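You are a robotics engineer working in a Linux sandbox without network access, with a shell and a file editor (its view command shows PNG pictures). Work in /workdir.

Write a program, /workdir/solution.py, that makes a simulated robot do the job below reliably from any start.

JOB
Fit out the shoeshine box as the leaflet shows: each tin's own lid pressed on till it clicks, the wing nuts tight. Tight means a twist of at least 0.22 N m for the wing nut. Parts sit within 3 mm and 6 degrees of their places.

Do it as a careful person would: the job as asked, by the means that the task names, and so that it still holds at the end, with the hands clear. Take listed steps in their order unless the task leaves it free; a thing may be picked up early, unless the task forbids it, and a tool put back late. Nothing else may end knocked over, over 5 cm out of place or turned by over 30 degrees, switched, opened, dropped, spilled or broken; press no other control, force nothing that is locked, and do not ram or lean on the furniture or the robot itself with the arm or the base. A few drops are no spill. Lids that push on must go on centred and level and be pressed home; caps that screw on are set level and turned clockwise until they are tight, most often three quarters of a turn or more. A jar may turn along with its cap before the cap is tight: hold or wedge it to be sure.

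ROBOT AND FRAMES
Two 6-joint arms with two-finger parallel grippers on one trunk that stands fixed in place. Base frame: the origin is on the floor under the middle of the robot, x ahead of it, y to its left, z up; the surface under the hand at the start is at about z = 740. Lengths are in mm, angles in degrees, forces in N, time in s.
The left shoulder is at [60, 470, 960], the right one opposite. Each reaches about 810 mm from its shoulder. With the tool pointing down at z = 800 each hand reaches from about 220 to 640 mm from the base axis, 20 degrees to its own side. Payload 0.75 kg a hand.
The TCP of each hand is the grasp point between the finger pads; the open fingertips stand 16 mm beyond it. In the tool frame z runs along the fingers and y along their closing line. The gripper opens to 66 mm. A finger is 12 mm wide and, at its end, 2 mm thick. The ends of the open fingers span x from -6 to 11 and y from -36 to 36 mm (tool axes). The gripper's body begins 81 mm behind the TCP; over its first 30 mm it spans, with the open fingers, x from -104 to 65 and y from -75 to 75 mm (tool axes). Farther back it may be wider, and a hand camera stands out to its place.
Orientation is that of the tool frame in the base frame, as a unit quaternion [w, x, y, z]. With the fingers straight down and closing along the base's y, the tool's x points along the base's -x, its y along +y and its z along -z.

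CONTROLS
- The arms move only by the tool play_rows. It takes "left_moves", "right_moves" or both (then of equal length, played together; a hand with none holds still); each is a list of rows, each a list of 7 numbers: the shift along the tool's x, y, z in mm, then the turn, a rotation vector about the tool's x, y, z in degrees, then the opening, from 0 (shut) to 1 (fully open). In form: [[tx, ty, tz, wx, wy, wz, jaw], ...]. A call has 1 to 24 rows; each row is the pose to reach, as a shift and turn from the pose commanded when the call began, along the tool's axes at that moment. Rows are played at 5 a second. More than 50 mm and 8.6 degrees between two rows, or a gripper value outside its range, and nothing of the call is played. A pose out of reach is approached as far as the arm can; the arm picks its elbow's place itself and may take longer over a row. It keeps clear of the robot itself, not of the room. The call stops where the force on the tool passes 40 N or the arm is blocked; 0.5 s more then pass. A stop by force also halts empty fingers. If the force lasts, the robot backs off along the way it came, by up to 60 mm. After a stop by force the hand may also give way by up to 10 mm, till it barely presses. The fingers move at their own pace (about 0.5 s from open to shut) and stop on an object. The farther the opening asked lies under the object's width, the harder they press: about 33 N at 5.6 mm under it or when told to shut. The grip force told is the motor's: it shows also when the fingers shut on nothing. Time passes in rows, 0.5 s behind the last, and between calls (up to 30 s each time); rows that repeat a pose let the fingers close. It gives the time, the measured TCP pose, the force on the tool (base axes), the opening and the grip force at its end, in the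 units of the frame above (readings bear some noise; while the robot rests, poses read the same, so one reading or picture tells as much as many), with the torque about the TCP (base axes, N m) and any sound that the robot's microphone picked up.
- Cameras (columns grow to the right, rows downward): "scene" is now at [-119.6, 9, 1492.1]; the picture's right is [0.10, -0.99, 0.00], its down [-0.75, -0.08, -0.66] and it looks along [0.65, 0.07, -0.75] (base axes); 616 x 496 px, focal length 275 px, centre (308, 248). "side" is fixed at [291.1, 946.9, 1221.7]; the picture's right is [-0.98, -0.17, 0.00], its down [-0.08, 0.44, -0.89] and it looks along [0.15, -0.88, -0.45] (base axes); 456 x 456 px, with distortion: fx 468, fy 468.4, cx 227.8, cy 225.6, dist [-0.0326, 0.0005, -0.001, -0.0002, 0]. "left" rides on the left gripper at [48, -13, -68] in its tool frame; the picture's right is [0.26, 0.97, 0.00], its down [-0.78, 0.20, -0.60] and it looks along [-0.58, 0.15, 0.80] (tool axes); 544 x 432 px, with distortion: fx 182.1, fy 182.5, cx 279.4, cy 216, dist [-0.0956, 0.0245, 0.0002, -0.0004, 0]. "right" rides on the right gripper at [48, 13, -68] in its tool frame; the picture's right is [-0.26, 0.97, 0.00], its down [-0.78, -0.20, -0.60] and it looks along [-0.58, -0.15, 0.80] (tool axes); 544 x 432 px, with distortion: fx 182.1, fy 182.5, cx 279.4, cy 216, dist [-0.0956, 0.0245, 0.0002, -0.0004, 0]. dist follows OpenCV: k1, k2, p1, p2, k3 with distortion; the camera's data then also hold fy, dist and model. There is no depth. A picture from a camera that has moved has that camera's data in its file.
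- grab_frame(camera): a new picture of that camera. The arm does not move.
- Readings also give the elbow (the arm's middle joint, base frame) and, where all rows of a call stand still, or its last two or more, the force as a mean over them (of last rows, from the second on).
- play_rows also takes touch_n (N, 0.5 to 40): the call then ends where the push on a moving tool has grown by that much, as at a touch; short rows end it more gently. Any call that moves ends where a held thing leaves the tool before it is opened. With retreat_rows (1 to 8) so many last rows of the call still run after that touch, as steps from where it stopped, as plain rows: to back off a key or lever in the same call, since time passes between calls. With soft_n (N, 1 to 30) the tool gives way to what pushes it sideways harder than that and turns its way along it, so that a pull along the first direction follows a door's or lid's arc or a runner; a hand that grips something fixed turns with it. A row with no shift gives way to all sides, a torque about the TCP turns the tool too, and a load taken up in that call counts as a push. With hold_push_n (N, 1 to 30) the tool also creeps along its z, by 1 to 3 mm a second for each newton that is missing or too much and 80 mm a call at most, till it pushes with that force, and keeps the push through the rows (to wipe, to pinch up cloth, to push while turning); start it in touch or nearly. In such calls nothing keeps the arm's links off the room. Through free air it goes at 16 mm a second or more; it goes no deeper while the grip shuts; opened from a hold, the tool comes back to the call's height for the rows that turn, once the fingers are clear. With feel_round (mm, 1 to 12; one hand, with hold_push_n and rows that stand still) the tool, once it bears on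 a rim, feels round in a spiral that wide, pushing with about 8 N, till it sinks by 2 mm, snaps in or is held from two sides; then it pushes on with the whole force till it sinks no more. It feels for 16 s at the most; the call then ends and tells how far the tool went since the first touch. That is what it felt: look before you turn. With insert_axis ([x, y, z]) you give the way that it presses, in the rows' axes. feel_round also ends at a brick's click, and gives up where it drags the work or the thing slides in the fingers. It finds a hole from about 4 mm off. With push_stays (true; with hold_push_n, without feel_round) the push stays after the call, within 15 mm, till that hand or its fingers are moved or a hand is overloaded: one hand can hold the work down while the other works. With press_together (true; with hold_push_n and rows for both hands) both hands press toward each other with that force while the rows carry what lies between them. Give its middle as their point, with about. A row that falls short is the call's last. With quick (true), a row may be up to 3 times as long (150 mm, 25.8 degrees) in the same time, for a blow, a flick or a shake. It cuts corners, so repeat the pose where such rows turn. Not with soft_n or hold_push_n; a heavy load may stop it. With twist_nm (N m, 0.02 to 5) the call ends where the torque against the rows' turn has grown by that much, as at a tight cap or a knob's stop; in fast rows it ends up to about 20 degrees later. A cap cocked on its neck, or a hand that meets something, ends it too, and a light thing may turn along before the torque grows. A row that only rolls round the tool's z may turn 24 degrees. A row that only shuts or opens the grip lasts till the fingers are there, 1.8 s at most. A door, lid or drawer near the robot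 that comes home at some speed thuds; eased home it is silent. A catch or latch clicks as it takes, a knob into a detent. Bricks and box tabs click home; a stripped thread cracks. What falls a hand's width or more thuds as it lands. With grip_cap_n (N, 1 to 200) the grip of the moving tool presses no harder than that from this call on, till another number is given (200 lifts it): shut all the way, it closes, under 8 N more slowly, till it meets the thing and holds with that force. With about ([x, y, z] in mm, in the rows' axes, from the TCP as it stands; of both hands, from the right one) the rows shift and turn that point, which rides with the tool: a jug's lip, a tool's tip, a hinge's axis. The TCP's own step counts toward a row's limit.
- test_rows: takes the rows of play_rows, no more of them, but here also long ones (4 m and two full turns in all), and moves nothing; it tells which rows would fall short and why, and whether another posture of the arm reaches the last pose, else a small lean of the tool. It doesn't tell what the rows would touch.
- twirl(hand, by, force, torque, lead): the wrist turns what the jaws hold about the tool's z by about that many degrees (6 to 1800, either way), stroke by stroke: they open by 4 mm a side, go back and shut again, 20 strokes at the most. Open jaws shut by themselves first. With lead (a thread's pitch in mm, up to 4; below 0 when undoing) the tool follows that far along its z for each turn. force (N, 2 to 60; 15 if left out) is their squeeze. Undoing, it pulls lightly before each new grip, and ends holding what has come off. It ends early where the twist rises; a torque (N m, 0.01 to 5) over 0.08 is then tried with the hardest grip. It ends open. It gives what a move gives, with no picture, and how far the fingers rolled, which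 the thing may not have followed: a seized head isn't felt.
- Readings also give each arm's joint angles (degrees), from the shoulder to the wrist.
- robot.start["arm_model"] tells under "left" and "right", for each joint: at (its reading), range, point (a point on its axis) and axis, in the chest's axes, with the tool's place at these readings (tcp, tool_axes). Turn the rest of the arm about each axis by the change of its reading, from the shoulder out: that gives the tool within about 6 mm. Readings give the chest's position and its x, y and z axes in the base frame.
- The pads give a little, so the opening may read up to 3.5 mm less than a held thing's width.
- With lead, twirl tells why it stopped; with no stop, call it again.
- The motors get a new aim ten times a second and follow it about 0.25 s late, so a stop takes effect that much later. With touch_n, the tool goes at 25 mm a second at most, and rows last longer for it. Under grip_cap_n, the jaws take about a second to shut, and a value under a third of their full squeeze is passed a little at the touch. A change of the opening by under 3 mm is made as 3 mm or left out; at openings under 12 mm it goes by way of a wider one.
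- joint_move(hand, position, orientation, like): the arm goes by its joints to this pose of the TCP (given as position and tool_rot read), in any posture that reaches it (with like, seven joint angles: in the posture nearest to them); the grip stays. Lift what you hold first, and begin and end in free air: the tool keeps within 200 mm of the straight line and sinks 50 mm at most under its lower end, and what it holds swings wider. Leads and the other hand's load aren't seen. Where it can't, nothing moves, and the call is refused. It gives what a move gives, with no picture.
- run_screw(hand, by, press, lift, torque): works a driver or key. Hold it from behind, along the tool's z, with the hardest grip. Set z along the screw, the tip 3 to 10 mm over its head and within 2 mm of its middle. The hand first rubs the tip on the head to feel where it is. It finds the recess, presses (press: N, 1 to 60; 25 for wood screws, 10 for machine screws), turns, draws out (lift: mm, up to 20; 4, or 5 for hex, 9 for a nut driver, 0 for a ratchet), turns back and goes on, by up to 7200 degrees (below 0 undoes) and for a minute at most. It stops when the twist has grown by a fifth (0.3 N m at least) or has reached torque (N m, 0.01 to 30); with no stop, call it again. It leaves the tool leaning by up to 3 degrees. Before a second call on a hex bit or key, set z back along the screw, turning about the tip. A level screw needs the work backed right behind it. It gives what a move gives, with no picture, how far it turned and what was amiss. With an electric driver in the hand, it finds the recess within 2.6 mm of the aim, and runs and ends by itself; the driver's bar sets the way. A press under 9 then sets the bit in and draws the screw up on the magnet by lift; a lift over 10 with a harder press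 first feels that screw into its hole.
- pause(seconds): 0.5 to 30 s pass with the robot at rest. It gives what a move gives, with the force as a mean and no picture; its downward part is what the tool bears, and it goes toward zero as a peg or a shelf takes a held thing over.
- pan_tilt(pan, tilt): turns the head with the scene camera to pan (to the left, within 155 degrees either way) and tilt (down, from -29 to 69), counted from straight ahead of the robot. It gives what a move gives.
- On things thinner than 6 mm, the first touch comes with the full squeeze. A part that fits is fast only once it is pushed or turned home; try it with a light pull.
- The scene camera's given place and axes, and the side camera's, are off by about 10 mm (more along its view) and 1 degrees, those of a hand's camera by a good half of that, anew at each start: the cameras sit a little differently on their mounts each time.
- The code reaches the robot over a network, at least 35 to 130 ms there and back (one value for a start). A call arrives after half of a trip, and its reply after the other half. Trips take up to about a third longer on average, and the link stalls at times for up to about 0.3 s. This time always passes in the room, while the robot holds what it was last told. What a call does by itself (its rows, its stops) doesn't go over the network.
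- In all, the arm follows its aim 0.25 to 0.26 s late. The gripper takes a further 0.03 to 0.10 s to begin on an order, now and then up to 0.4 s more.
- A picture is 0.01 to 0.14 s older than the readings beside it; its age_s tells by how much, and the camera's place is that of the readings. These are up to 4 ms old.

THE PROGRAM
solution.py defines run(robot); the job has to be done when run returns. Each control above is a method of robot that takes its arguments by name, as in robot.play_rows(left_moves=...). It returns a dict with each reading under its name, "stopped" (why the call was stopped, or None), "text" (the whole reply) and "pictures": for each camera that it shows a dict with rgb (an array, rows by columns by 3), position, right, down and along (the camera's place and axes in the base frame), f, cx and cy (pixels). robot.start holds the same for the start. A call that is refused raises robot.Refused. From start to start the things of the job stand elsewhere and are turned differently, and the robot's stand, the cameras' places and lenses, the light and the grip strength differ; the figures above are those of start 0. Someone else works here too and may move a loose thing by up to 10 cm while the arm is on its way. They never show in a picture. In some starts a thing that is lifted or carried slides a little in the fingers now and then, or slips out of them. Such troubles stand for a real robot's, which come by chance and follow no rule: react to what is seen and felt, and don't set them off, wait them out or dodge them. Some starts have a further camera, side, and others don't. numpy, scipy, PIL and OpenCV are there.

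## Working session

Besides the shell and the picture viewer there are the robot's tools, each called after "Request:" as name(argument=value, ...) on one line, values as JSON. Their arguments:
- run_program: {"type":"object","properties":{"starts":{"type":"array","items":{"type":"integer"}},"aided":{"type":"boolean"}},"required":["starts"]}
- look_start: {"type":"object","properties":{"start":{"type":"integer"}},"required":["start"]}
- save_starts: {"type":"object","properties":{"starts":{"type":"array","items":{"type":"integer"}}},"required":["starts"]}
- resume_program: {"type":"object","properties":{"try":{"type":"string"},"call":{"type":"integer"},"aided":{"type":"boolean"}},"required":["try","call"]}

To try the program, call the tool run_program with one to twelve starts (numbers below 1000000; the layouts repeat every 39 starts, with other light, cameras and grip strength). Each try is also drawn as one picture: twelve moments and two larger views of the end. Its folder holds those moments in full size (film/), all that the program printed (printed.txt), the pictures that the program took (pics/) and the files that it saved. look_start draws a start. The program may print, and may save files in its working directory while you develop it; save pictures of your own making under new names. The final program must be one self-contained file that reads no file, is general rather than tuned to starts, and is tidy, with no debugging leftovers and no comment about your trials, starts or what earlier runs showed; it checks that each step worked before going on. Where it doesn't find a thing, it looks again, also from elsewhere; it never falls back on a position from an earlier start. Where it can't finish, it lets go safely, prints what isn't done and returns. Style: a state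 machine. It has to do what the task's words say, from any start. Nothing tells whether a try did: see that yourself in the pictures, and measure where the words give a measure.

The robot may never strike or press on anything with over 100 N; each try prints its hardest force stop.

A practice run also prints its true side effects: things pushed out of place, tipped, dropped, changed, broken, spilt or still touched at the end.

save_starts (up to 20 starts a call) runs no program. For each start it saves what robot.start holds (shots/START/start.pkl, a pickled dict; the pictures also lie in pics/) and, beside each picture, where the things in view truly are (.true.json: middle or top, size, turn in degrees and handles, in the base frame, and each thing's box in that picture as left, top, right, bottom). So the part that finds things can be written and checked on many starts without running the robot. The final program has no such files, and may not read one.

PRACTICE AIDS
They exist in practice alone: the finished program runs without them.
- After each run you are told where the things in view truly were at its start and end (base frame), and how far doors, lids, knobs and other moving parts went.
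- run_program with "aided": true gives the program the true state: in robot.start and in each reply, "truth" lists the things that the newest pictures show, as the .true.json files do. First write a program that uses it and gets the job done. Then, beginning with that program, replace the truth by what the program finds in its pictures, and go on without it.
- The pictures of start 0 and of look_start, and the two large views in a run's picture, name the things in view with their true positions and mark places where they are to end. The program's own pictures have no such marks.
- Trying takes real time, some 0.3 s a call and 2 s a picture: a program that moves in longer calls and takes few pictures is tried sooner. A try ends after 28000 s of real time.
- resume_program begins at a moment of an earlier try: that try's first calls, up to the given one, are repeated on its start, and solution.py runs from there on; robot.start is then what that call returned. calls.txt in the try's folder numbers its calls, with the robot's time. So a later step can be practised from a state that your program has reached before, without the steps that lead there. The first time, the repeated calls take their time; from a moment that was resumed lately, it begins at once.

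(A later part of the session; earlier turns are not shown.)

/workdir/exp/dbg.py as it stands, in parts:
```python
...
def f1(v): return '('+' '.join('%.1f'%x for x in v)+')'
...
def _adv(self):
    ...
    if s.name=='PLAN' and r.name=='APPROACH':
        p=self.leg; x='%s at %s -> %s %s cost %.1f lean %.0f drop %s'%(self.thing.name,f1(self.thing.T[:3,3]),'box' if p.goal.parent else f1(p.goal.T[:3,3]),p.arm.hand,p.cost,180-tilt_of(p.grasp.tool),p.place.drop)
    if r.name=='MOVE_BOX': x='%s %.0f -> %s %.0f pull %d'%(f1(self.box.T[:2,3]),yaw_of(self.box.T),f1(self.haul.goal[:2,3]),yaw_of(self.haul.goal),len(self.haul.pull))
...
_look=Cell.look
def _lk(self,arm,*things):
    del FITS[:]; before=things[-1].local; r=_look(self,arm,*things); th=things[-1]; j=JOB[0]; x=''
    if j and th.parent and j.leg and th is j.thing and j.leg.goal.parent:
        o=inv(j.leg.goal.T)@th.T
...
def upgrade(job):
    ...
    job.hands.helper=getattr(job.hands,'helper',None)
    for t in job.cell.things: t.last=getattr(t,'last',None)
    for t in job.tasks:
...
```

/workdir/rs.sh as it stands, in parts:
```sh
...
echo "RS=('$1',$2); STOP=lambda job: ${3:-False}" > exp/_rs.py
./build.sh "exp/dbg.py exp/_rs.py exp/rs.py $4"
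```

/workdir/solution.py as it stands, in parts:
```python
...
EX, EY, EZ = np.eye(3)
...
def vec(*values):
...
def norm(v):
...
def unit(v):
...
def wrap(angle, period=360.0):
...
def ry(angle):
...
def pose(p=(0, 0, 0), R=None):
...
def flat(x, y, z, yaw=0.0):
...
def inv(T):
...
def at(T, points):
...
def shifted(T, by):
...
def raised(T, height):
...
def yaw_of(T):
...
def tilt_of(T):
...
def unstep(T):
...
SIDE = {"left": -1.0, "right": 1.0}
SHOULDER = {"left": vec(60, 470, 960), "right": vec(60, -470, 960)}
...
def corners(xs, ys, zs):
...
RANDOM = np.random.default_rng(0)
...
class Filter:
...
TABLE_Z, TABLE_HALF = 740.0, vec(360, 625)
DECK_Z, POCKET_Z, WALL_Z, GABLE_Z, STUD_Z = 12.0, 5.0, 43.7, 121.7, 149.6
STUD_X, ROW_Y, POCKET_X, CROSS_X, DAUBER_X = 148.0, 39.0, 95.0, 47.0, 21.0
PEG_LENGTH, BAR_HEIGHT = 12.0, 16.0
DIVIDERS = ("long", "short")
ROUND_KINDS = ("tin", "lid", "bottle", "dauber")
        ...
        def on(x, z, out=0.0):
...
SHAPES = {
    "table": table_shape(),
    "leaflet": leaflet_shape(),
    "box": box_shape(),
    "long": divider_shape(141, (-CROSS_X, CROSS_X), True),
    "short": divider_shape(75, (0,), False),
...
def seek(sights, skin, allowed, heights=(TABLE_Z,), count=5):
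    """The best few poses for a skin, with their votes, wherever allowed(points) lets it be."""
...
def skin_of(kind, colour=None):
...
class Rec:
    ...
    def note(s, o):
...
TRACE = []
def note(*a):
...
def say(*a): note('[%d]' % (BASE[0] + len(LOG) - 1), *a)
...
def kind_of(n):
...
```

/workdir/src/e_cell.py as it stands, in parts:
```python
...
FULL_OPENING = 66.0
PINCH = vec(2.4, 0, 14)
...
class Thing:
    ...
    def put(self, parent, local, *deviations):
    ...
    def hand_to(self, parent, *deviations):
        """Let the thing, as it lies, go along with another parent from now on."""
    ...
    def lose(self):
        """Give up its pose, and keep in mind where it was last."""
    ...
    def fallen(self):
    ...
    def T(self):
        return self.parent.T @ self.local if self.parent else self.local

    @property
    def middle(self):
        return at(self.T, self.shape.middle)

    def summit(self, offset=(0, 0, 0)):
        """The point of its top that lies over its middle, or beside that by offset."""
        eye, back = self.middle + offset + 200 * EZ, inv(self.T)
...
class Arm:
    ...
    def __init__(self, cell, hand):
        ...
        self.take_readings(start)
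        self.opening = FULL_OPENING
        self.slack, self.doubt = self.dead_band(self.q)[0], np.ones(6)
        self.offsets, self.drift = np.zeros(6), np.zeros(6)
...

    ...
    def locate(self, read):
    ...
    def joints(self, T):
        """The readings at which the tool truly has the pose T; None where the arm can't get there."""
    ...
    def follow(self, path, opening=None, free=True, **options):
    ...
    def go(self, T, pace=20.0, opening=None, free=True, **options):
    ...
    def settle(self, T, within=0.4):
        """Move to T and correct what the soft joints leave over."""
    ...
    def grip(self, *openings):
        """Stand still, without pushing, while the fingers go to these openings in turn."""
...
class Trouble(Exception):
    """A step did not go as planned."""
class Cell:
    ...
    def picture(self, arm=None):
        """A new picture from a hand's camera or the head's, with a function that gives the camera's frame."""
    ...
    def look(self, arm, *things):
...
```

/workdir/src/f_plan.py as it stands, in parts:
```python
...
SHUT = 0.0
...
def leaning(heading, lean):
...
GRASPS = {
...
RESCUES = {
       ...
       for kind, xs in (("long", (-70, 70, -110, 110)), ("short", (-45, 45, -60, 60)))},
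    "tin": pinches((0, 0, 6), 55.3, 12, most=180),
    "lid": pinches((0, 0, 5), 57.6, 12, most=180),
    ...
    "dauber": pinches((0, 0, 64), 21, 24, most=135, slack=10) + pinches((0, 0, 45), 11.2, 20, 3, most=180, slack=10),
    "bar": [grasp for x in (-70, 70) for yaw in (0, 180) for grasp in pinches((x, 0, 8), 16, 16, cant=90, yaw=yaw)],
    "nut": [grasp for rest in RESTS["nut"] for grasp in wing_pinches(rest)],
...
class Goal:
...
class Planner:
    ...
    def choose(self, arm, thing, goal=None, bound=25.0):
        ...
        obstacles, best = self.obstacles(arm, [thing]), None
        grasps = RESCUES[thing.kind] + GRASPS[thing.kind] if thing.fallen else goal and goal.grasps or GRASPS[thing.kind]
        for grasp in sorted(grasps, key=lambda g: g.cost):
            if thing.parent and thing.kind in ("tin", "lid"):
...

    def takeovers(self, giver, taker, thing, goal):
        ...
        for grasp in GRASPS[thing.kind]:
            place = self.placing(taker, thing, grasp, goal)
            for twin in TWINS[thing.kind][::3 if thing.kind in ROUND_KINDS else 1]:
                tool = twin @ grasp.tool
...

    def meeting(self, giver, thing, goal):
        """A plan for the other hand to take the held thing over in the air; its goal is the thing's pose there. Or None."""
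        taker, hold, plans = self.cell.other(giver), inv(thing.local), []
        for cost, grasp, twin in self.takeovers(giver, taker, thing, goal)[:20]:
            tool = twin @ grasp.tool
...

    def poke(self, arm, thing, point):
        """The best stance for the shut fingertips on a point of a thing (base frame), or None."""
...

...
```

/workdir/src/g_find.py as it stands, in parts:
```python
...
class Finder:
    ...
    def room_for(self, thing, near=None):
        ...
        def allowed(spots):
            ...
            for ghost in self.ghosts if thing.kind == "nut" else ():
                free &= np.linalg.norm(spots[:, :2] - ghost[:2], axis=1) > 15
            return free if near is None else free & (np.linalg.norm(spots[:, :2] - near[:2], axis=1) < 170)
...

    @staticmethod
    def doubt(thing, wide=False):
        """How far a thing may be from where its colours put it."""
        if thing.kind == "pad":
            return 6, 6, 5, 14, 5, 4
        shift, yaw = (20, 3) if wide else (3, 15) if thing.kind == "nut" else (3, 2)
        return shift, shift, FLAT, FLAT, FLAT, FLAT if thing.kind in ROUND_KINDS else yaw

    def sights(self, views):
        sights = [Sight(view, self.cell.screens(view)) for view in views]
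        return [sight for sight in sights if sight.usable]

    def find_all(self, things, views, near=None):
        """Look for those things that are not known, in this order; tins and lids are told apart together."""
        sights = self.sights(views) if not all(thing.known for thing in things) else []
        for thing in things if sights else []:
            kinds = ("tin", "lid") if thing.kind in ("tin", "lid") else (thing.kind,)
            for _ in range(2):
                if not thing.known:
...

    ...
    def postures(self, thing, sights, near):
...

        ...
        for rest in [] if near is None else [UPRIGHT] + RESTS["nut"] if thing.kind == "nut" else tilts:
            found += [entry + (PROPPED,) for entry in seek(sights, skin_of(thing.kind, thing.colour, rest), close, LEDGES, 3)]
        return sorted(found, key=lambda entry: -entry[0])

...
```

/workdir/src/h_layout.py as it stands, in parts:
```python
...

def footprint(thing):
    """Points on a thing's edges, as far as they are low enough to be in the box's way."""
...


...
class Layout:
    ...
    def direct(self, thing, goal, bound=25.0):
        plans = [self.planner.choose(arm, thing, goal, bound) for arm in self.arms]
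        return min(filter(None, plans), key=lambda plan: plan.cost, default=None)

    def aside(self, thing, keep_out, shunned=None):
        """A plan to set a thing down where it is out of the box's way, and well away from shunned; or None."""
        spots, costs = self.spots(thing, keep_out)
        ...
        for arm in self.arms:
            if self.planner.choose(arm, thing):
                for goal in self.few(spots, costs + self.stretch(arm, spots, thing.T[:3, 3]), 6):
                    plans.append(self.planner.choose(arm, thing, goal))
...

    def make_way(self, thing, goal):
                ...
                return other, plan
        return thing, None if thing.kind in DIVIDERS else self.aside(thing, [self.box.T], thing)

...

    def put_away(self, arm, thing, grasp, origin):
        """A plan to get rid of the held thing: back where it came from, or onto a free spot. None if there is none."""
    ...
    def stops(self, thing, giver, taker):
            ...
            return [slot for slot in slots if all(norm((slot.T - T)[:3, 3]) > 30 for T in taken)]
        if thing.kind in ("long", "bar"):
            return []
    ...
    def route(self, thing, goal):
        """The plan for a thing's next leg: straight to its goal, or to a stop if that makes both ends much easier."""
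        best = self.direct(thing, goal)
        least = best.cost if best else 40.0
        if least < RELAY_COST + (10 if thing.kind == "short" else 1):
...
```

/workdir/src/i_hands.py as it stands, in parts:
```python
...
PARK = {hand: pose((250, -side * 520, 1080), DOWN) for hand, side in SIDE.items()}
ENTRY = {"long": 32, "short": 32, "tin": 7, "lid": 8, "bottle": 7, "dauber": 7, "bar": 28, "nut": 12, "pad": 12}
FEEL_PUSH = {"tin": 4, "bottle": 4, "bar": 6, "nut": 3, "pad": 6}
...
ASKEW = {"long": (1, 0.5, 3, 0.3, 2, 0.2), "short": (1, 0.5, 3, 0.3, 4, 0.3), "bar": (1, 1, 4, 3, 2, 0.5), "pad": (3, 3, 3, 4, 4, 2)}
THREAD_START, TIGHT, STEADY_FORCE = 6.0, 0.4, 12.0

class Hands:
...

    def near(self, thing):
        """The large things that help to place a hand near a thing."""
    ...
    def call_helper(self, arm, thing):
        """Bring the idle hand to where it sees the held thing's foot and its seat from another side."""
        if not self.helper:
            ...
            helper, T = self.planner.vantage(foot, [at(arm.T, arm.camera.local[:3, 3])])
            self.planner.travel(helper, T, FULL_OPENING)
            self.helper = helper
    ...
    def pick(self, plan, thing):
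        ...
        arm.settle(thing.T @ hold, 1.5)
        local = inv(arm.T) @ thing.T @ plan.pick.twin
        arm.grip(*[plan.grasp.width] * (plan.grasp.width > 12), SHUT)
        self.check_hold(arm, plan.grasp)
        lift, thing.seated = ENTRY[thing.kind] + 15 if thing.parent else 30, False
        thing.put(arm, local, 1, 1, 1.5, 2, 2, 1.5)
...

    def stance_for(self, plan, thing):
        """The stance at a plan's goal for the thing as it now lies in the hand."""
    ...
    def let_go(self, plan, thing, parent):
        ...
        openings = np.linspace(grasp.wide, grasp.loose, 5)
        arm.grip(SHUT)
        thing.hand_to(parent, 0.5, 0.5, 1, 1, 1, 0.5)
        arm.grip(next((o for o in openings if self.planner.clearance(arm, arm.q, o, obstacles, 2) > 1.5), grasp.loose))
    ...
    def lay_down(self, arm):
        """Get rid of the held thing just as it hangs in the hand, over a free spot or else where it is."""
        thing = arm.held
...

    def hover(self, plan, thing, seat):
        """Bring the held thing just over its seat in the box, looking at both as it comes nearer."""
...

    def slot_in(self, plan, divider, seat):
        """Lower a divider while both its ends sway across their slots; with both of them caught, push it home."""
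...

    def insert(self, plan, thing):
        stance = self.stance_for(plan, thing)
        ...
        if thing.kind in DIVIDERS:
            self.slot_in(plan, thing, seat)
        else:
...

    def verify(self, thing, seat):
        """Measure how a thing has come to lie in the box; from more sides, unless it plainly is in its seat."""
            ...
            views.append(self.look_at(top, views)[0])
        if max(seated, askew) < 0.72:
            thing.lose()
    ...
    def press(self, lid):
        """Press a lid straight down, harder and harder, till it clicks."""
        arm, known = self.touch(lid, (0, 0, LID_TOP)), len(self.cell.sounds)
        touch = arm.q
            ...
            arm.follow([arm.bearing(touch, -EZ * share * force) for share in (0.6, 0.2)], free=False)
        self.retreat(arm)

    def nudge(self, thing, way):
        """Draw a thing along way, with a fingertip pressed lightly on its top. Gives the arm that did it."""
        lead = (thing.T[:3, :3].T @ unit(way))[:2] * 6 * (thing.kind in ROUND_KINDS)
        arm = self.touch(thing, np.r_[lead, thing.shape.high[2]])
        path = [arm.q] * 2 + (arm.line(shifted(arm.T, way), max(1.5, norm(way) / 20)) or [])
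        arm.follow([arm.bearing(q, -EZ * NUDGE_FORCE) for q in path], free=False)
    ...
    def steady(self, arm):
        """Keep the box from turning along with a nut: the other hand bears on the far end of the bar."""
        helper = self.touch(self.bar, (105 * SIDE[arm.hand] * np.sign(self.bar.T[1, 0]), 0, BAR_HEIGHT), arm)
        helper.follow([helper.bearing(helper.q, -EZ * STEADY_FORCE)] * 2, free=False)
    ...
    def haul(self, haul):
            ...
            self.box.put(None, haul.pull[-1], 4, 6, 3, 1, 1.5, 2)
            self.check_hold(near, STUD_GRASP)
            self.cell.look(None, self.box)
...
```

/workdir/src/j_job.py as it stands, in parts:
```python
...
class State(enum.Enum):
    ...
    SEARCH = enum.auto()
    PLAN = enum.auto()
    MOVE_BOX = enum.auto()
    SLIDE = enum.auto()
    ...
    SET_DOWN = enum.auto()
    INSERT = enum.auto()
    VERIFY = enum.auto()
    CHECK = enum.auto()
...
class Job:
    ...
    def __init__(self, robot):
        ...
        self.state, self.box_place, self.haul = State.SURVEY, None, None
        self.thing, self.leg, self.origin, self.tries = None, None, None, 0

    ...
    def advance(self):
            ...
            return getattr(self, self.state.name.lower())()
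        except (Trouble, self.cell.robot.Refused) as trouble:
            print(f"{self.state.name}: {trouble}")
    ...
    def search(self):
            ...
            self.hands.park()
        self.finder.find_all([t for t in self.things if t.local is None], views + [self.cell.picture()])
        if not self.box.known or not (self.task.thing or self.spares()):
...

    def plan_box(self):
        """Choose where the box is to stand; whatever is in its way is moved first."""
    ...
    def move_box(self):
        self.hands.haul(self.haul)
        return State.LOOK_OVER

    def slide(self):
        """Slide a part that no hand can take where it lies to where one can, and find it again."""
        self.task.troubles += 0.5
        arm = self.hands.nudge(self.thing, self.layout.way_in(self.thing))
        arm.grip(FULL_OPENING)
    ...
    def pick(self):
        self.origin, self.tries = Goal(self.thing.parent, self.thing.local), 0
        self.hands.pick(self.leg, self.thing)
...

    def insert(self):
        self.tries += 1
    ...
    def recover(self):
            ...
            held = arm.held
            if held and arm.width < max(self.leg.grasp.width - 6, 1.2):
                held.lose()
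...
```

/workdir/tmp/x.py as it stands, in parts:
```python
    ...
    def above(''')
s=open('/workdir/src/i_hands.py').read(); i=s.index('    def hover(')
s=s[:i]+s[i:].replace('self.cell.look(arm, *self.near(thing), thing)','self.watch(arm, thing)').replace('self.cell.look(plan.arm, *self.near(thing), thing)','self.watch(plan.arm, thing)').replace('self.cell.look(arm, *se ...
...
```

```bash
cd /workdir && cat tmp/ed.py && cat rs.sh
cat > tmp/e1.py <<'E'
from tmp.ed import *
f='src/f_plan.py'
cut(f,'''    "tin": pinches((0, 0, 6), 55.3, 12, most=180),''','''    "bar": [grasp for x in (-70, 70)''','''    "tin": pinches((0, 0, 6), 55.3, 12, cant=180) + pinches((0, 3, 7), 55.3, 12, cant=90, yaw=90) + pinches((0, 3, 7), 55.3, 12, cant=90, yaw=-90),
    "lid": pinches((0, 0, 6), 57.6, 12, rise=0.04, cant=180),
    "bottle": [grasp for yaw in (-90, 90) for grasp in pinches((0, 4, 38), 38.6, 20, cant=90, yaw=yaw, slack=5)],
    "dauber": [grasp for y, cant, yaw in ((2.5, 90, -90), (2.5, 90, 90), (0, 180, 0))
               for grasp in pinches((0, y, 40), 11.2, 20, cant=cant, yaw=yaw, slack=10)],
''')
sub(f,'''        grasps = RESCUES[thing.kind] + GRASPS[thing.kind] if thing.fallen else goal and goal.grasps or GRASPS[thing.kind]
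''','''        grasps = goal and goal.grasps or GRASPS[thing.kind]
        if thing.fallen:
            grasps = RESCUES[thing.kind] + grasps * bool(goal)
''')
sub(f,'''    def poke(self, arm''','''    def bedding(self, arm):
        """A tool pose with the held thing low on a free spot, its top toward the shoulder; a nut so that it tips onto its foot."""
        thing, found = arm.held, []
        for x, y, heading, lean in RANDOM.uniform((330, -520, -180, -55), (600, 520, 180, 55), (5000, 4)):
            tool = pose(R=leaning(heading, lean))
            T = tool @ thing.local
            middle, lowest = at(T, thing.shape.middle), at(T, thing.shape.points)[:, 2].min()
            tool = shifted(tool, vec(x - middle[0], y - middle[1], TABLE_Z - lowest))
            q = arm.joints(raised(tool, 4))
            if q is not None and arm.joints(raised(tool, 60)) is not None:
                cost = (middle[2] - lowest) / 2 + 2 * T[:3, 2] @ unit(tool[:3, 3] - SHOULDER[arm.hand])
                if thing.kind == "nut" and tilt_of(T) < 35:
                    cost = tilt_of(T) / 4 - 10
                found.append((cost + strain(q) + abs(norm((tool[:3, 3] - SHOULDER[arm.hand])[:2]) - 480) / 60, tool, q))
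        obstacles = [(shape, T, more + 25 * (shape is not SHAPES["table"])) for shape, T, more in self.obstacles(arm)]
        return next((tool for _, tool, q in sorted(found, key=lambda entry: entry[0])
                     if self.clearance(arm, q, arm.grasp.wide, obstacles, 5, thing) > 4), None)

    def poke(self, arm''')

f='src/e_cell.py'
sub(f,'''        self.opening = FULL_OPENING
''','''        self.opening, self.grasp = FULL_OPENING, None
''')

f='src/g_find.py'
sub(f,'''free &= np.linalg.norm(spots[:, :2] - ghost[:2], axis=1) > 15''','''free &= np.linalg.norm(spots - ghost, axis=1) > 15''')
sub(f,'''            found += [entry + (PROPPED,) for entry in seek(sights, skin_of(thing.kind, thing.colour, rest), close, LEDGES, 3)]''',
'''            skin, heights = skin_of(thing.kind, thing.colour, rest), np.r_[LEDGES, [near[2]] * (rest[0] == 0)]
            found += [entry + (PROPPED,) for entry in seek(sights, skin, close, heights, 3)]''')

f='src/h_layout.py'
sub(f,'''        """A plan to set a thing down where it is out of the box's way, and well away from shunned; or None."""''',
'''        """A plan to stand a thing out of the box's way, and well away from shunned; failing that, to pick it up if it has fallen."""''')
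sub(f,'''            if self.planner.choose(arm, thing):
                for goal in self.few(spots, costs + self.stretch(arm, spots, thing.T[:3, 3]), 6):''','''            if thing.kind not in DIVIDERS and self.planner.choose(arm, thing):
                for goal in self.few(spots, costs + self.stretch(arm, spots, thing.T[:3, 3]), 6):''')
sub(f,'''                        break
        return min(filter(None, plans), key=lambda plan: plan.cost, default=None)
''','''                        break
        return cheapest(plans) or (self.direct(thing, None) if thing.fallen else None)
''')
sub(f,'''        plans = [self.planner.choose(arm, thing, goal, bound) for arm in self.arms]
        return min(filter(None, plans), key=lambda plan: plan.cost, default=None)
''','''        return cheapest(self.planner.choose(arm, thing, goal, bound) for arm in self.arms)
''')
sub(f,'''def footprint(thing):''','''def cheapest(plans):
    return min(filter(None, plans), key=lambda plan: plan.cost, default=None)


def footprint(thing):''')
sub(f,'''        return thing, None if thing.kind in DIVIDERS else self.aside(thing, [self.box.T], thing)''','''        return thing, self.aside(thing, [self.box.T], thing)''')
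cut(f,'''    def put_away(self, arm, thing, grasp, origin):''','''        if thing.kind in ("long", "bar"):''','''    def put_away(self, arm, goals):
        """A plan to bring the held thing to the first of some goals that the hand gets it to, or else onto a free spot."""
        thing, held = arm.held, arm.grasp._replace(tool=inv(arm.held.local))
        if thing.kind == "short":
            goals = goals + self.free_slots()
        elif thing.kind != "long":
            spots, costs = self.spots(thing, [self.box.T] * self.box.known)
            goals = goals + self.few(spots, costs + np.linalg.norm(spots[:, :2] - thing.T[:2, 3], axis=1) / 120 + self.stretch(arm, spots), 12)
        return next((Plan(place.cost, arm, arm.grasp, None, place, goal) for goal in goals
                     if (place := self.planner.placing(arm, thing, held, goal))), None)

    def free_slots(self):
        taken = [t.T for t in self.cell.things if t.kind == "short" and t.known and t.parent is self.box]
        slots = [Goal(self.box, flat(x, 0, DECK_Z, 90)) for x in (-CROSS_X, CROSS_X) if self.box.known]
        return [slot for slot in slots if all(norm((slot.T - T)[:3, 3]) > 30 for T in taken)]

    def stops(self, thing, giver, taker):
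        """Places where one hand may leave a thing for another, or for itself to take it anew."""
        if thing.kind == "short":
            return self.free_slots()
''')
sub(f,'''        best = self.direct(thing, goal)
''','''        best = None if thing.fallen and goal.grasps else self.direct(thing, goal)
        if thing.fallen:
            return best or self.aside(thing, [self.box.T])
''')

f='src/i_hands.py'
s=open(f).read()
s=s.replace('self.check_hold(arm, plan.grasp)','self.check_hold(arm)').replace('self.check_hold(near, STUD_GRASP)','self.check_hold(near)')
open(f,'w').write(s)
sub(f,'"long": 32, "short": 32,','"long": 32, "short": 35,')
sub(f,'''THREAD_START, TIGHT''','''SURE_MERITS = (1.15, 1.05, 1.0, 0.95, 0.88)
THREAD_START, TIGHT''')
cut(f,'''    @staticmethod
    def check_hold(arm, grasp):''','''    def near(self, thing):''','''    @staticmethod
    def holds(arm):
        return max(arm.grasp.width - 4, 1.2) < arm.width < arm.grasp.width + 2.5

    def check_hold(self, arm):
        if not self.holds(arm):
            raise Trouble(f"the {arm.hand} hand has no proper hold")

    def clasp(self, plan, thing):
        """Shut the fingers on a thing; if they hold it, it goes along with them from now on."""
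        arm = plan.arm
        arm.grasp, local = plan.grasp, inv(arm.T) @ thing.T @ plan.pick.twin
        arm.grip(*[plan.grasp.width] * (plan.grasp.width > 12), SHUT)
        if self.holds(arm):
            thing.put(arm, local, 1, 1, 1.5, 2, 2, 1.5)
            thing.seated = False

''')
cut(f,'''        """Bring the idle hand to where it sees the held thing's foot''','''            self.planner.travel(helper, T, FULL_OPENING)''','''        """Bring the idle hand to where it sees the held thing's foot from another side, and a divider by its face."""
        if not self.helper:
            foot = at(thing.T, (STUD_X * (thing is self.bar) * SIDE[arm.hand] * np.sign(thing.T[1, 0]), 0, 0))
            eyes = [at(arm.T, arm.camera.local[:3, 3])]
            if thing.kind in DIVIDERS:
                foot, eyes = thing.middle, [thing.middle + thing.T[:3, :3] @ ry(angle) @ EZ for angle in range(-90, 91, 20)]
            helper, T = self.planner.vantage(foot, eyes)
''')
cut(f,'''        local = inv(arm.T) @ thing.T @ plan.pick.twin
        arm.grip(*[plan.grasp.width] * (plan.grasp.width > 12), SHUT)
        self.check_hold(arm)
        lift''','''    def stance_for''','''        if thing.fallen and at(arm.T, PINCH)[2] < TABLE_Z + 5:
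            arm.go(raised(thing.T @ hold, -3), 1, free=False)
        lift = ENTRY[thing.kind] + 15 if thing.parent else 30
        self.clasp(plan, thing)
        self.check_hold(arm)
        arm.go(raised(arm.T, lift), 5)
        self.check_hold(arm)
        self.cell.look(arm, thing)

    def hand_over(self, plan, thing):
        """Let the other hand take the held thing over in the air."""
        giver, taker = thing.parent, plan.arm

        def tool(back):
            return thing.T @ plan.pick.twin @ plan.grasp.tool @ pose((0, 0, -back))

        self.park(but=giver)
        self.planner.travel(giver, plan.goal.T @ inv(thing.local))
        self.planner.travel(taker, tool(55), plan.grasp.wide)
        for back in (35, 20, 0):
            self.check_hold(giver)
            if not (self.cell.look(giver, thing)[1] + self.cell.look(taker, thing)[1]):
                raise Trouble(f"the {thing.name} does not show in the hand")
            taker.go(tool(back), 5)
        taker.settle(tool(0), 1.2)
        self.clasp(plan, thing)
        idle = self.cell.other(thing.parent)
        idle.grip(min(FULL_OPENING, idle.grasp.width + 10))
        idle.go(idle.T @ pose((0, 0, -55)), 5)
        self.park(but=thing.parent)
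        self.check_hold(taker)
        self.cell.look(taker, thing)

''')
cut(f,'''        """Get rid of the held thing just as it hangs''','''    def hover(self''','''        """Get rid of a held thing that can't be stood up: on a free spot if there is one, else where it is."""
        thing, tool = arm.held, self.planner.bedding(arm)
        if tool is not None:
            with contextlib.suppress(Trouble):
                self.planner.travel(arm, raised(tool, 30))
                self.cell.look(arm, *self.near(thing), thing)
                arm.go(raised(tool, 6), 6)
                arm.go(raised(tool, -1), 2, free=False)
                arm.grip(SHUT)
        thing.lose()
        arm.grip(arm.grasp.wide)
        self.retreat(arm, 80)

''')
cut(f,'''    def slot_in(self, plan, divider, seat):''','''    def insert(self''','''    def sway_down(self, arm, divider, start, depth, across, along):
        """Lower the held divider from the pose start, while it sways along its slots and each of its ends across."""
        path = []
        for k in range(round(4 * depth)):
            one, other = across * math.sin(k / 1.9), across * math.cos(k / 1.9)
            sway = flat(along * math.sin(k / 1.3), (one + other) / 2, -k / 4, math.degrees((one - other) / 2 / divider.shape.high[0]))
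            path.append(arm.joints(start @ sway @ inv(divider.local)))
        if any(q is None for q in path):
            raise Trouble(f"the {arm.hand} arm can't reach there")
        arm.follow(path, free=False)
        self.check_hold(arm)
        self.watch(arm, divider)

    def slot_in(self, arm, divider, seat):
        """Get both ends of a divider into their slots, then a short one's notch over the long one, and push it home."""
        entry = ENTRY[divider.kind]
        with contextlib.suppress(Trouble):
            self.call_helper(arm, divider)
        for sway in (1.2, 1.8, 2.2):
            self.watch(arm, divider)
            arm.settle(self.box.T @ raised(seat, entry + 3) @ inv(divider.local), 0.7)
            self.watch(arm, divider)
            self.sway_down(arm, divider, self.box.T @ raised(seat, entry + 1), entry - 23, sway, 0.7 * sway)
            ends = at(inv(self.box.T) @ divider.T, corners(vec(-1, 1) * divider.shape.high[0], [0], [0]))
            if ends[:, 2].max() < WALL_Z - 1.5:
                break
            arm.go(raised(arm.T, entry + 8 - self.height(divider, seat)), 3)
        else:
            raise Trouble(f"the {divider.name} does not go in")
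        for sway in (0.8, 1.6):
            if divider.kind == "short" and self.height(divider, seat) > 15:
                arm.go(raised(arm.T, 21 - self.height(divider, seat)), 2, free=False)
                self.sway_down(arm, divider, divider.T, 11, 0, sway)
        arm.go(raised(arm.T, -1.5 - self.height(divider, seat)), 2, free=False)
        self.watch(arm, divider)
        if self.height(divider, seat) > 8:
            raise Trouble(f"the {divider.name} does not go home")

''')
sub(f,'self.slot_in(plan, thing, seat)','self.slot_in(plan.arm, thing, seat)')
sub(f,'''    def verify(self, thing, seat):''','''    def trace(self, thing):
        """Find a thing that has slipped or been moved: look round its last place, from ever more sides till it is sure."""
        last, thing.last = thing.last[:3, 3], None
        self.park()
        views, point = [self.cell.picture()], np.r_[last[:2], TABLE_Z + 20]
        for sure in SURE_MERITS:
            views.append(self.look_at(point, views[1:])[0])
            merit, T, doubt = self.finder.locate(thing, views, last if len(views) > 2 else None)
            looked, point = point, at(T, thing.shape.middle) if merit > 0.75 else np.r_[last[:2], TABLE_Z + 20] + RANDOM.normal(0, 50, 3) * vec(1, 1, 0)
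            if merit > sure and norm(point - looked) < 100:
                thing.put(None, T, *doubt)
                return self.finder.follow_up(views[::-1], [thing])
        self.finder.ghosts.append(last)
        raise Trouble(f"the {thing.name} is not to be seen")

    def verify(self, thing, seat):''')
sub(f,'max(seated, askew) < 0.72','max(seated, askew) < 0.62')
sub(f,'''self.touch(lid, (0, 0, LID_TOP))''','''self.touch(lid, at(lid.T, EZ * LID_TOP))''')
cut(f,'''        """Draw a thing along way''','''        path = [arm.q] * 2 + (arm.line''','''        """Draw a thing along way, with a fingertip pressed lightly on its top."""
        arm = self.touch(thing, thing.summit(unit(way) * 6 * (thing.kind in ("tin", "lid"))))
''')
sub(f,'''        self.retreat(arm)
        return arm

    def start_nut''','''        self.retreat(arm)

    def start_nut''')
sub(f,'''self.touch(self.bar, (105 * SIDE[arm.hand] * np.sign(self.bar.T[1, 0]), 0, BAR_HEIGHT), arm)''','''self.touch(self.bar, self.bar.summit(self.bar.T[:3, 0] * 105 * SIDE[arm.hand] * np.sign(self.bar.T[1, 0])), arm)''')
sub(f,'''        arm.grip(SHUT)
        self.check_hold(arm, STUD_GRASP)''','''        arm.grasp = STUD_GRASP
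        arm.grip(SHUT)
        self.check_hold(arm)''')

f='src/j_job.py'
sub(f,'''    PLAN = enum.auto()
''','''    TRACE = enum.auto()
    PLAN = enum.auto()
''')
sub(f,'''    INSERT = enum.auto()
''','''    HAND_OVER = enum.auto()
    LAY_DOWN = enum.auto()
    INSERT = enum.auto()
''')
sub(f,'''self.thing, self.leg, self.origin, self.tries = None, None, None, 0''','''self.thing, self.leg, self.tries, self.handed = None, None, 0, False''')
sub(f,'''        except (Trouble, self.cell.robot.Refused) as trouble:''','''        except Exception as trouble:''')
cut(f,'''        self.finder.find_all([t for t in self.things if t.local is None], views''','''    def plan_box(self):''','''        views.append(self.cell.picture())
        self.finder.find_all([t for t in self.things if t.local is None], views)
        if self.box.known and (self.task.thing or self.spares()):
            return State.PLAN
        for thing in [t for t in self.things if t.local is None and self.task.suits(t)][:1]:
            thing.last = self.finder.locate(thing, views)[1]
        raise Trouble("a part is missing")

    def trace(self):
        """Find a lost thing again; one that has come to lie at its seat is left there and checked."""
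        thing, task = next(t for t in self.things if t.lost), self.task
        self.hands.trace(thing)
        if task.suits(thing) and not task.thing and self.box.known and not thing.fallen:
            off = inv(task.goal.T) @ thing.T
            if norm(off[:3, 3]) < 15 and (thing.kind in ROUND_KINDS + ("nut",) or abs(wrap(yaw_of(off), 180)) < 6):
                thing.hand_to(self.box, *SEATED)
                self.thing, task.thing, thing.seated = thing, thing, True
                return State.SCREW if thing.kind == "nut" else State.CHECK
        return State.LOOK_OVER

    def spares(self):
        return [t for t in self.things if t.known and not t.seated and self.task.suits(t)]

    def plan(self):
        """Decide what is to be moved next, and how."""
        if self.thing and isinstance(self.thing.parent, Arm):
            return self.plan_held()
        if self.task.done or self.task.troubles > MOST_TROUBLES:
            return State.FINISH
        if any(thing.lost for thing in self.things):
            return State.TRACE
        if not self.box.known or not (self.task.thing or self.spares()):
            return State.SEARCH
        if not self.box_is_set:
            return self.plan_box()
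        if self.task.thing:
            return State.VERIFY
        self.thing = min(self.spares(), key=lambda t: norm((t.T - self.task.goal.T)[:3, 3]) + 500 * (not t.parent and not t.fallen))
        if self.task.kind == "lid":
            tin = next(task.thing for task in self.tasks if (task.kind, task.colour) == ("tin", self.task.colour))
            self.task.goal.local = flat(*(tin.local[:2, 3] + 0.4 * (self.task.seat - tin.local)[:2, 3]), self.task.seat[2, 3])
        self.leg = self.layout.route(self.thing, self.task.goal)
        if self.leg is None:
            self.task.troubles += 0.5
            self.thing, self.leg = self.layout.make_way(self.thing, self.task.goal)
        if self.leg:
            return State.APPROACH
        if self.thing.fallen or self.thing.kind in SLIDING_KINDS and not self.thing.parent:
            return State.SLIDE
        self.thing.lose()
        raise Trouble(f"there is no way to bring the {self.thing.name}")

    @property
    def box_is_set(self):
        """Whether the box stands where it was put; the fuller it is, the farther it may have strayed."""
        if not self.box.known or self.box_place is None:
            return False
        strayed = norm(unstep(inv(self.box_place) @ self.box.T) * vec(1, 1, 1, 3, 3, 3))
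        return self.layout.bar.seated or strayed < (50 if self.tasks[0].done else 25)

    def plan_held(self):
        """A part in a hand gets two tries at its place; else it is stood up to be taken anew, handed over or laid down."""
        thing, task = self.thing, self.task
        wanted = task.suits(thing) and self.box.known and self.box_place is not None and (self.tries < 2 or thing.kind in DIVIDERS)
        self.leg = self.layout.put_away(thing.parent, [task.goal] * (wanted and task.goal.admits(thing)))
        if self.leg:
            return State.INSERT if self.leg.goal.parent else State.SET_DOWN
        return State.LAY_DOWN if self.handed or thing.kind == "nut" else State.HAND_OVER

''')
cut(f,'''        arm = self.hands.nudge(self.thing, self.layout.way_in''','''        return State.LOOK_OVER

    def approach''','''        way = self.layout.way_in(self.thing)
        self.hands.nudge(self.thing, way)
        self.thing.local = shifted(self.thing.T, way)
        self.thing.lose()
''')
cut(f,'''        self.origin, self.tries = Goal''','''    def insert(self):''','''        self.tries, self.handed = 0, False
        self.hands.pick(self.leg, self.thing)
        if self.leg.goal is None:
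            return State.PLAN
        return State.INSERT if self.leg.goal.parent else State.SET_DOWN

    def set_down(self):
        self.hands.set_down(self.leg, self.thing)
        return State.LOOK_OVER

    def hand_over(self):
        self.handed = True
        plan = self.planner.meeting(self.thing, self.task.goal if self.task.suits(self.thing) and self.box.known else None)
        if plan:
            self.hands.hand_over(plan, self.thing)
        return State.PLAN

    def lay_down(self):
        self.task.troubles += 0.5
        self.hands.lay_down(self.thing.parent)
        return State.LOOK_OVER

''')
sub(f,'''            if held and arm.width < max(self.leg.grasp.width - 6, 1.2):''','''            if held and arm.width < max(arm.grasp.width - 6, 1.2):''')

f='src/f_plan.py'
sub(f,'''        return self.parent.T @ self.local if self.parent else self.local


def strain''','''        return self.parent.T @ self.local if self.parent else self.local

    def admits(self, thing):
        """Whether a thing may be brought here as it lies in the hand."""
        return not self.grasps or any(grasp.tool[:3, 2] @ thing.local[2, :3] > 0.99 for grasp in self.grasps)


def strain''')
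sub(f,'''    def meeting(self, giver, thing, goal):''','''    def meeting(self, thing, goal):''')
sub(f,'''        taker, hold, plans = self.cell.other(giver), inv(thing.local), []
        for cost, grasp, twin in self.takeovers(giver, taker, thing, goal)[:20]:''','''        giver, taker, hold, plans = thing.parent, self.cell.other(thing.parent), inv(thing.local), []
        for cost, grasp, twin in self.takeovers(giver, taker, thing, goal)[:20]:''')
sub(f,'''            place = self.placing(taker, thing, grasp, goal)
''','''            place = goal and self.placing(taker, thing, grasp, goal)
''')

f='exp/dbg.py'
sub(f,'''def _lk(self,arm,*things):
''','''def _lk(self,arm,*things):
    if not things: return _look(self,arm)
''')
sub(f,'''j.leg and th is j.thing and j.leg.goal.parent''','''j.leg and th is j.thing and j.leg.goal and j.leg.goal.parent''')
sub(f,'''p=self.leg; x='%s at %s -> %s %s cost %.1f lean %.0f drop %s'%(self.thing.name,f1(self.thing.T[:3,3]),'box' if p.goal.parent else f1(p.goal.T[:3,3]),p.arm.hand,p.cost,180-tilt_of(p.grasp.tool),p.place.drop)''',
'''p=self.leg; x='%s at %s -> %s %s cost %.1f lean %.0f drop %s'%(self.thing.name,f1(self.thing.T[:3,3]),p.goal and ('box' if p.goal.parent else f1(p.goal.T[:3,3])),p.arm.hand,p.cost,180-tilt_of(p.grasp.tool),p.place and p.place.drop)''')
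sub(f,'''    for t in job.cell.things: t.last''','''    job.handed=getattr(job,'handed',False)
    for a in job.cell.arms.values(): a.grasp=getattr(a,'grasp',job.leg.grasp if job.leg else None)
    for t in job.cell.things: t.last''')
open(f,'a').write('''_locate=Finder.locate
def _lc(self,thing,views,near=None):
    t=time.process_time(); r=_locate(self,thing,views,near); R=self.cell.robot
    ts=[(q['centre'],q['tilt']) for q in R.last_truth if kind_of(q['name'])==thing.kind and (thing.colour is None or thing.colour in q['name'])]
    say('  locate',thing.name,len(views),'merit %.2f'%r[0],r[1] is not None and '%s tilt %.0f yaw %.0f'%(f1(at(r[1],thing.shape.middle)),tilt_of(r[1]),math.degrees(math.atan2(r[1][1,2],r[1][0,2]))),r[2],'cpu %.0f'%(time.process_time()-t),'true',ts); return r
Finder.locate=_lc
def _wrap(name):
    f=getattr(Job,name)
    def g(self):
        try: return f(self)
        except Trouble: raise
        except Exception: traceback.print_exc(file=sys.stdout); note(traceback.format_exc()); raise
    setattr(Job,name,g)
for _s in State:
    if _s.name!='DONE': _wrap(_s.name.lower())
''')
E
./py tmp/e1.py && ./build.sh "exp/dbg.py exp/full.py" && python3 -m pyflakes solution.py 2>/dev/null | head; cat tmp/m4.py; cat dev.py | head -60
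```

```text
def sub(path, a, b):
    path='/workdir/src/'+path if '/' not in path else '/workdir/'+path
    s=open(path).read(); assert s.count(a)>=1, (path,a[:80]); open(path,'w').write(s.replace(a,b,1))
def cut(path, a, b, new):
    """replace from the start of a up to (not including) b"""
    path='/workdir/src/'+path if '/' not in path else '/workdir/'+path
    s=open(path).read(); i=s.index(a); j=s.index(b,i+1) if b else len(s); open(path,'w').write(s[:i]+new+s[j:])
#!/bin/bash
# rs.sh TRY CALL "stop-expression" [extra files]
echo "RS=('$1',$2); STOP=lambda job: ${3:-False}" > exp/_rs.py
./build.sh "exp/dbg.py exp/_rs.py exp/rs.py $4"
3233 solution.py
from fake import *
W={**pickle.load(open('tmp/worlds0.pkl','rb')),**pickle.load(open('tmp/worlds1.pkl','rb'))}
def make(st):
    job=Job(FakeRobot(0)); park(job.cell); w=list(W[st]); kinds=[k for k,_,_ in w]
    if 'rack' not in kinds:
        L=[T for k,c,T in w if k=='long'][0]; S=np.mean([T[:3,3] for k,c,T in w if k in('long','short')],0); w.append(('rack',None,flat(*S[:2],740,yaw_of(L))))
    pz=[t for t in truth(st) if 'pad' in t['name']][0]
    if pz['tilt']==0: w=[(k,c,flat(*T[:2,3],pz['foot_top_z'][0],yaw_of(T)) if k=='pad' else T) for k,c,T in w]
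    for k,c,T in w:
        t=next((t for t in job.cell.things if (t.kind,t.colour)==(k,c) and not t.known),None)
        if t: t.put(None,T,np.zeros(6))
    return job
def sim(st,stop=None):
    t0=time.time(); job=make(st); out='%d '%st
    for n in range(70):
        try: s=job.plan()
        except Trouble as e:
            out+='FAIL(%s) '%e
            if stop: return job
            if not job.box_is_set: break
            s=State.CHECK; job.task.thing=job.thing; job.thing.put(job.box,job.task.seat,np.zeros(6)); job.thing.seated=True
        if s is State.FINISH: break
        if s is State.SEARCH: out+='missing-%s '%job.task.kind; job.task.done=True
        if s is State.SLIDE:
            w=job.layout.way_in(job.thing); st_=[job.planner.poke(a,job.thing,(0,0,job.thing.shape.high[2])) for a in job.layout.arms]
            out+='DRAW%s%s '%(w[:2],[s and round(s.cost) for s in st_]); job.thing.local=shifted(job.thing.T,w)
        if s is State.MOVE_BOX:
            h=job.haul; L=job.layout; c=L.carry(h.pull[-1],h.goal); out+='BOX(%.0f,%.0f,%.0f)%s'%(*h.goal[:2,3],yaw_of(h.goal),'p'*(len(h.pull)>1))
            for (a,x),ps in ((h.near,h.pull+c),(h.far,h.pull[-1:]+c)):
                try: L.stud_leans(a,x,ps)
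                except Trouble: out+='FAIL '
            job.box.local=h.goal; out+=' '
        if s is State.APPROACH:
            p,t=job.leg,job.thing; out+=('' if job.box_is_set else '~')+t.kind[:2]+'%s%.0f'%(p.arm.hand[0].upper(),p.cost)+('d%d'%p.place.drop if p.place.drop>8 else '')
            t.put(p.goal.parent,p.goal.local@p.place.twin,np.zeros(6))
            if p.goal is job.task.goal: t.seated=True; job.task.thing=t; s=State.CHECK; out+=' '
            else: out+='>'
        if s is State.CHECK: job.task.done=True
    print(out,'%.0fs'%(time.time()-t0),flush=True)
if __name__=='__main__':
    for st in eval(sys.argv[1]): sim(st)
import glob,pickle,sys,os,json,time
for _f in sorted(glob.glob(os.environ.get('SRC','/workdir/src')+'/[a-y]_*.py')): exec(compile(open(_f).read(),_f,'exec'))
sys.path.insert(0,'/workdir/tmp')
from mont import mont
np.set_printoptions(precision=2,suppress=True,linewidth=190)
def rp(o,h):
    q=o[h+'_tool_rot']; return pose(o[h+'_position'],Rotation.from_quat([q[1],q[2],q[3],q[0]]).as_matrix())
def load(run): return pickle.load(open(glob.glob(f'/workdir/runs/{run}*/log.pkl')[0],'rb'))
def canvas(view,s=3,gamma=0.8):
    a=(255*(view.rgb[:,:,::-1]/255)**gamma).astype(np.uint8)
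    return cv2.resize(a,None,fx=s,fy=s,interpolation=cv2.INTER_CUBIC)
def draw(im,view,shape,T,screens=(),col=(0,255,0)):
    s=im.shape[1]/view.width
    rows=seen_pieces(view,shape,T,screens)[0]
    a=view.project(at(T,rows[:,:3]-rows[:,3:6]*.6)); b=view.project(at(T,rows[:,:3]+rows[:,3:6]*.6))
    for p,q in zip(a,b): cv2.line(im,tuple(np.rint(((p+.5)*s-.5)*16).astype(int)),tuple(np.rint(((q+.5)*s-.5)*16).astype(int)),col,1,cv2.LINE_AA,4)
    return im
def flip(im): return cv2.rotate(im,cv2.ROTATE_180)
def adj(T):
    R=T[:3,:3]; A=np.zeros((6,6)); A[:3,:3]=R; A[3:,3:]=R; A[:3,3:]=skew(T[:3,3])@R*math.pi/180; return A
def refine(build,P,free,items,iters=6,verbose=True,blurs=(1.5,1.2,1.0,0.8,0.7,0.7)):
    """items: list of dict(view,T,screens[,spread]); refines params P[free] and poses jointly"""
    for it in range(iters):
        cache={}
        def shapes(kw):
            key=tuple(kw.items())
            if key not in cache: cache[key]=(build(**P,**kw),[build(**{**P,n:P[n]+0.003},**kw) for n in free])
            return cache[key]
        n=len(free); H=np.eye(n)/3.0**2; g=np.zeros(n); keep=[]; tot=0; cnt=0
        for I in items:
            v,T=I['view'],I['T']; shape,alt=shapes(I.get('kw',{}))
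            rows,idx=seen_pieces(v,shape,T,I.get('screens',()))
            if len(rows)<6: keep.append(None); continue
            e=Edges(v,rows,T,4); eye=inv(T)[:3,3]
            base=shape.pieces(eye)[0]
            Jp=[]
            for a in alt:
                r2=a.pieces(eye)[0] if len(a.cones) else a.rows
                Jp.append(((r2[idx,:3]-rows[:,:3])/0.003*e.slopes).sum(1) if len(r2)==len(base) else np.zeros(len(rows)))
            Jp=np.array(Jp).T.reshape(len(rows),n)
            off,tr=e.nearest(np.zeros(6),blurs[min(it,len(blurs)-1)]); w=tr*e.weights/0.7**2
            A=(e.jacobian*w[:,None]).T@e.jacobian+np.linalg.inv(I.get('spread',np.eye(6)*25)); B=(e.jacobian*w[:,None]).T@Jp; b=(e.jacobian*w[:,None]).T@off
            if 'T0' in I: b=b-np.linalg.inv(I['spread'])@unstep(inv(I['T0'])@T)
            Ai=np.linalg.inv(A); H+=(Jp*w[:,None]).T@Jp-B.T@Ai@B; g+=(Jp*w[:,None]).T@off-B.T@Ai@b; keep.append((Ai,B,b))
            tot+=tr@e.weights; cnt+=e.weights.sum()
        d=np.linalg.solve(H,g)*1.3
        for k,nm in enumerate(free): P[nm]+=d[k]
        for I,K in zip(items,keep):
            if K: I['T']=I['T']@step(K[0]@(K[2]-K[1]@d))
    sd=np.sqrt(np.diag(np.linalg.inv(H)))
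    if verbose: print('score %.3f'%(tot/cnt),' '.join(f'{n}={P[n]:.2f}({s:.2f})' for n,s in zip(free,sd)))
    return P
def pic(path):
    d=json.load(open(path+'.json')); d['rgb']=cv2.imread(path+'.png')[:,:,::-1]; return View(d)
def pics(run,base=0):
    """call number -> picture path (without extension)"""
    d=glob.glob(f'/workdir/runs/{run}*')[0]; log=load(run)
    calls=[base+i for i,c in enumerate(log) if c[0]=='grab_frame']
    fs=sorted(glob.glob(d+'/pics/*.png'),key=lambda f:int(os.path.basename(f).split('_')[0]))
    return dict(zip(calls[::-1],[f[:-4] for f in fs[::-1]]))
```

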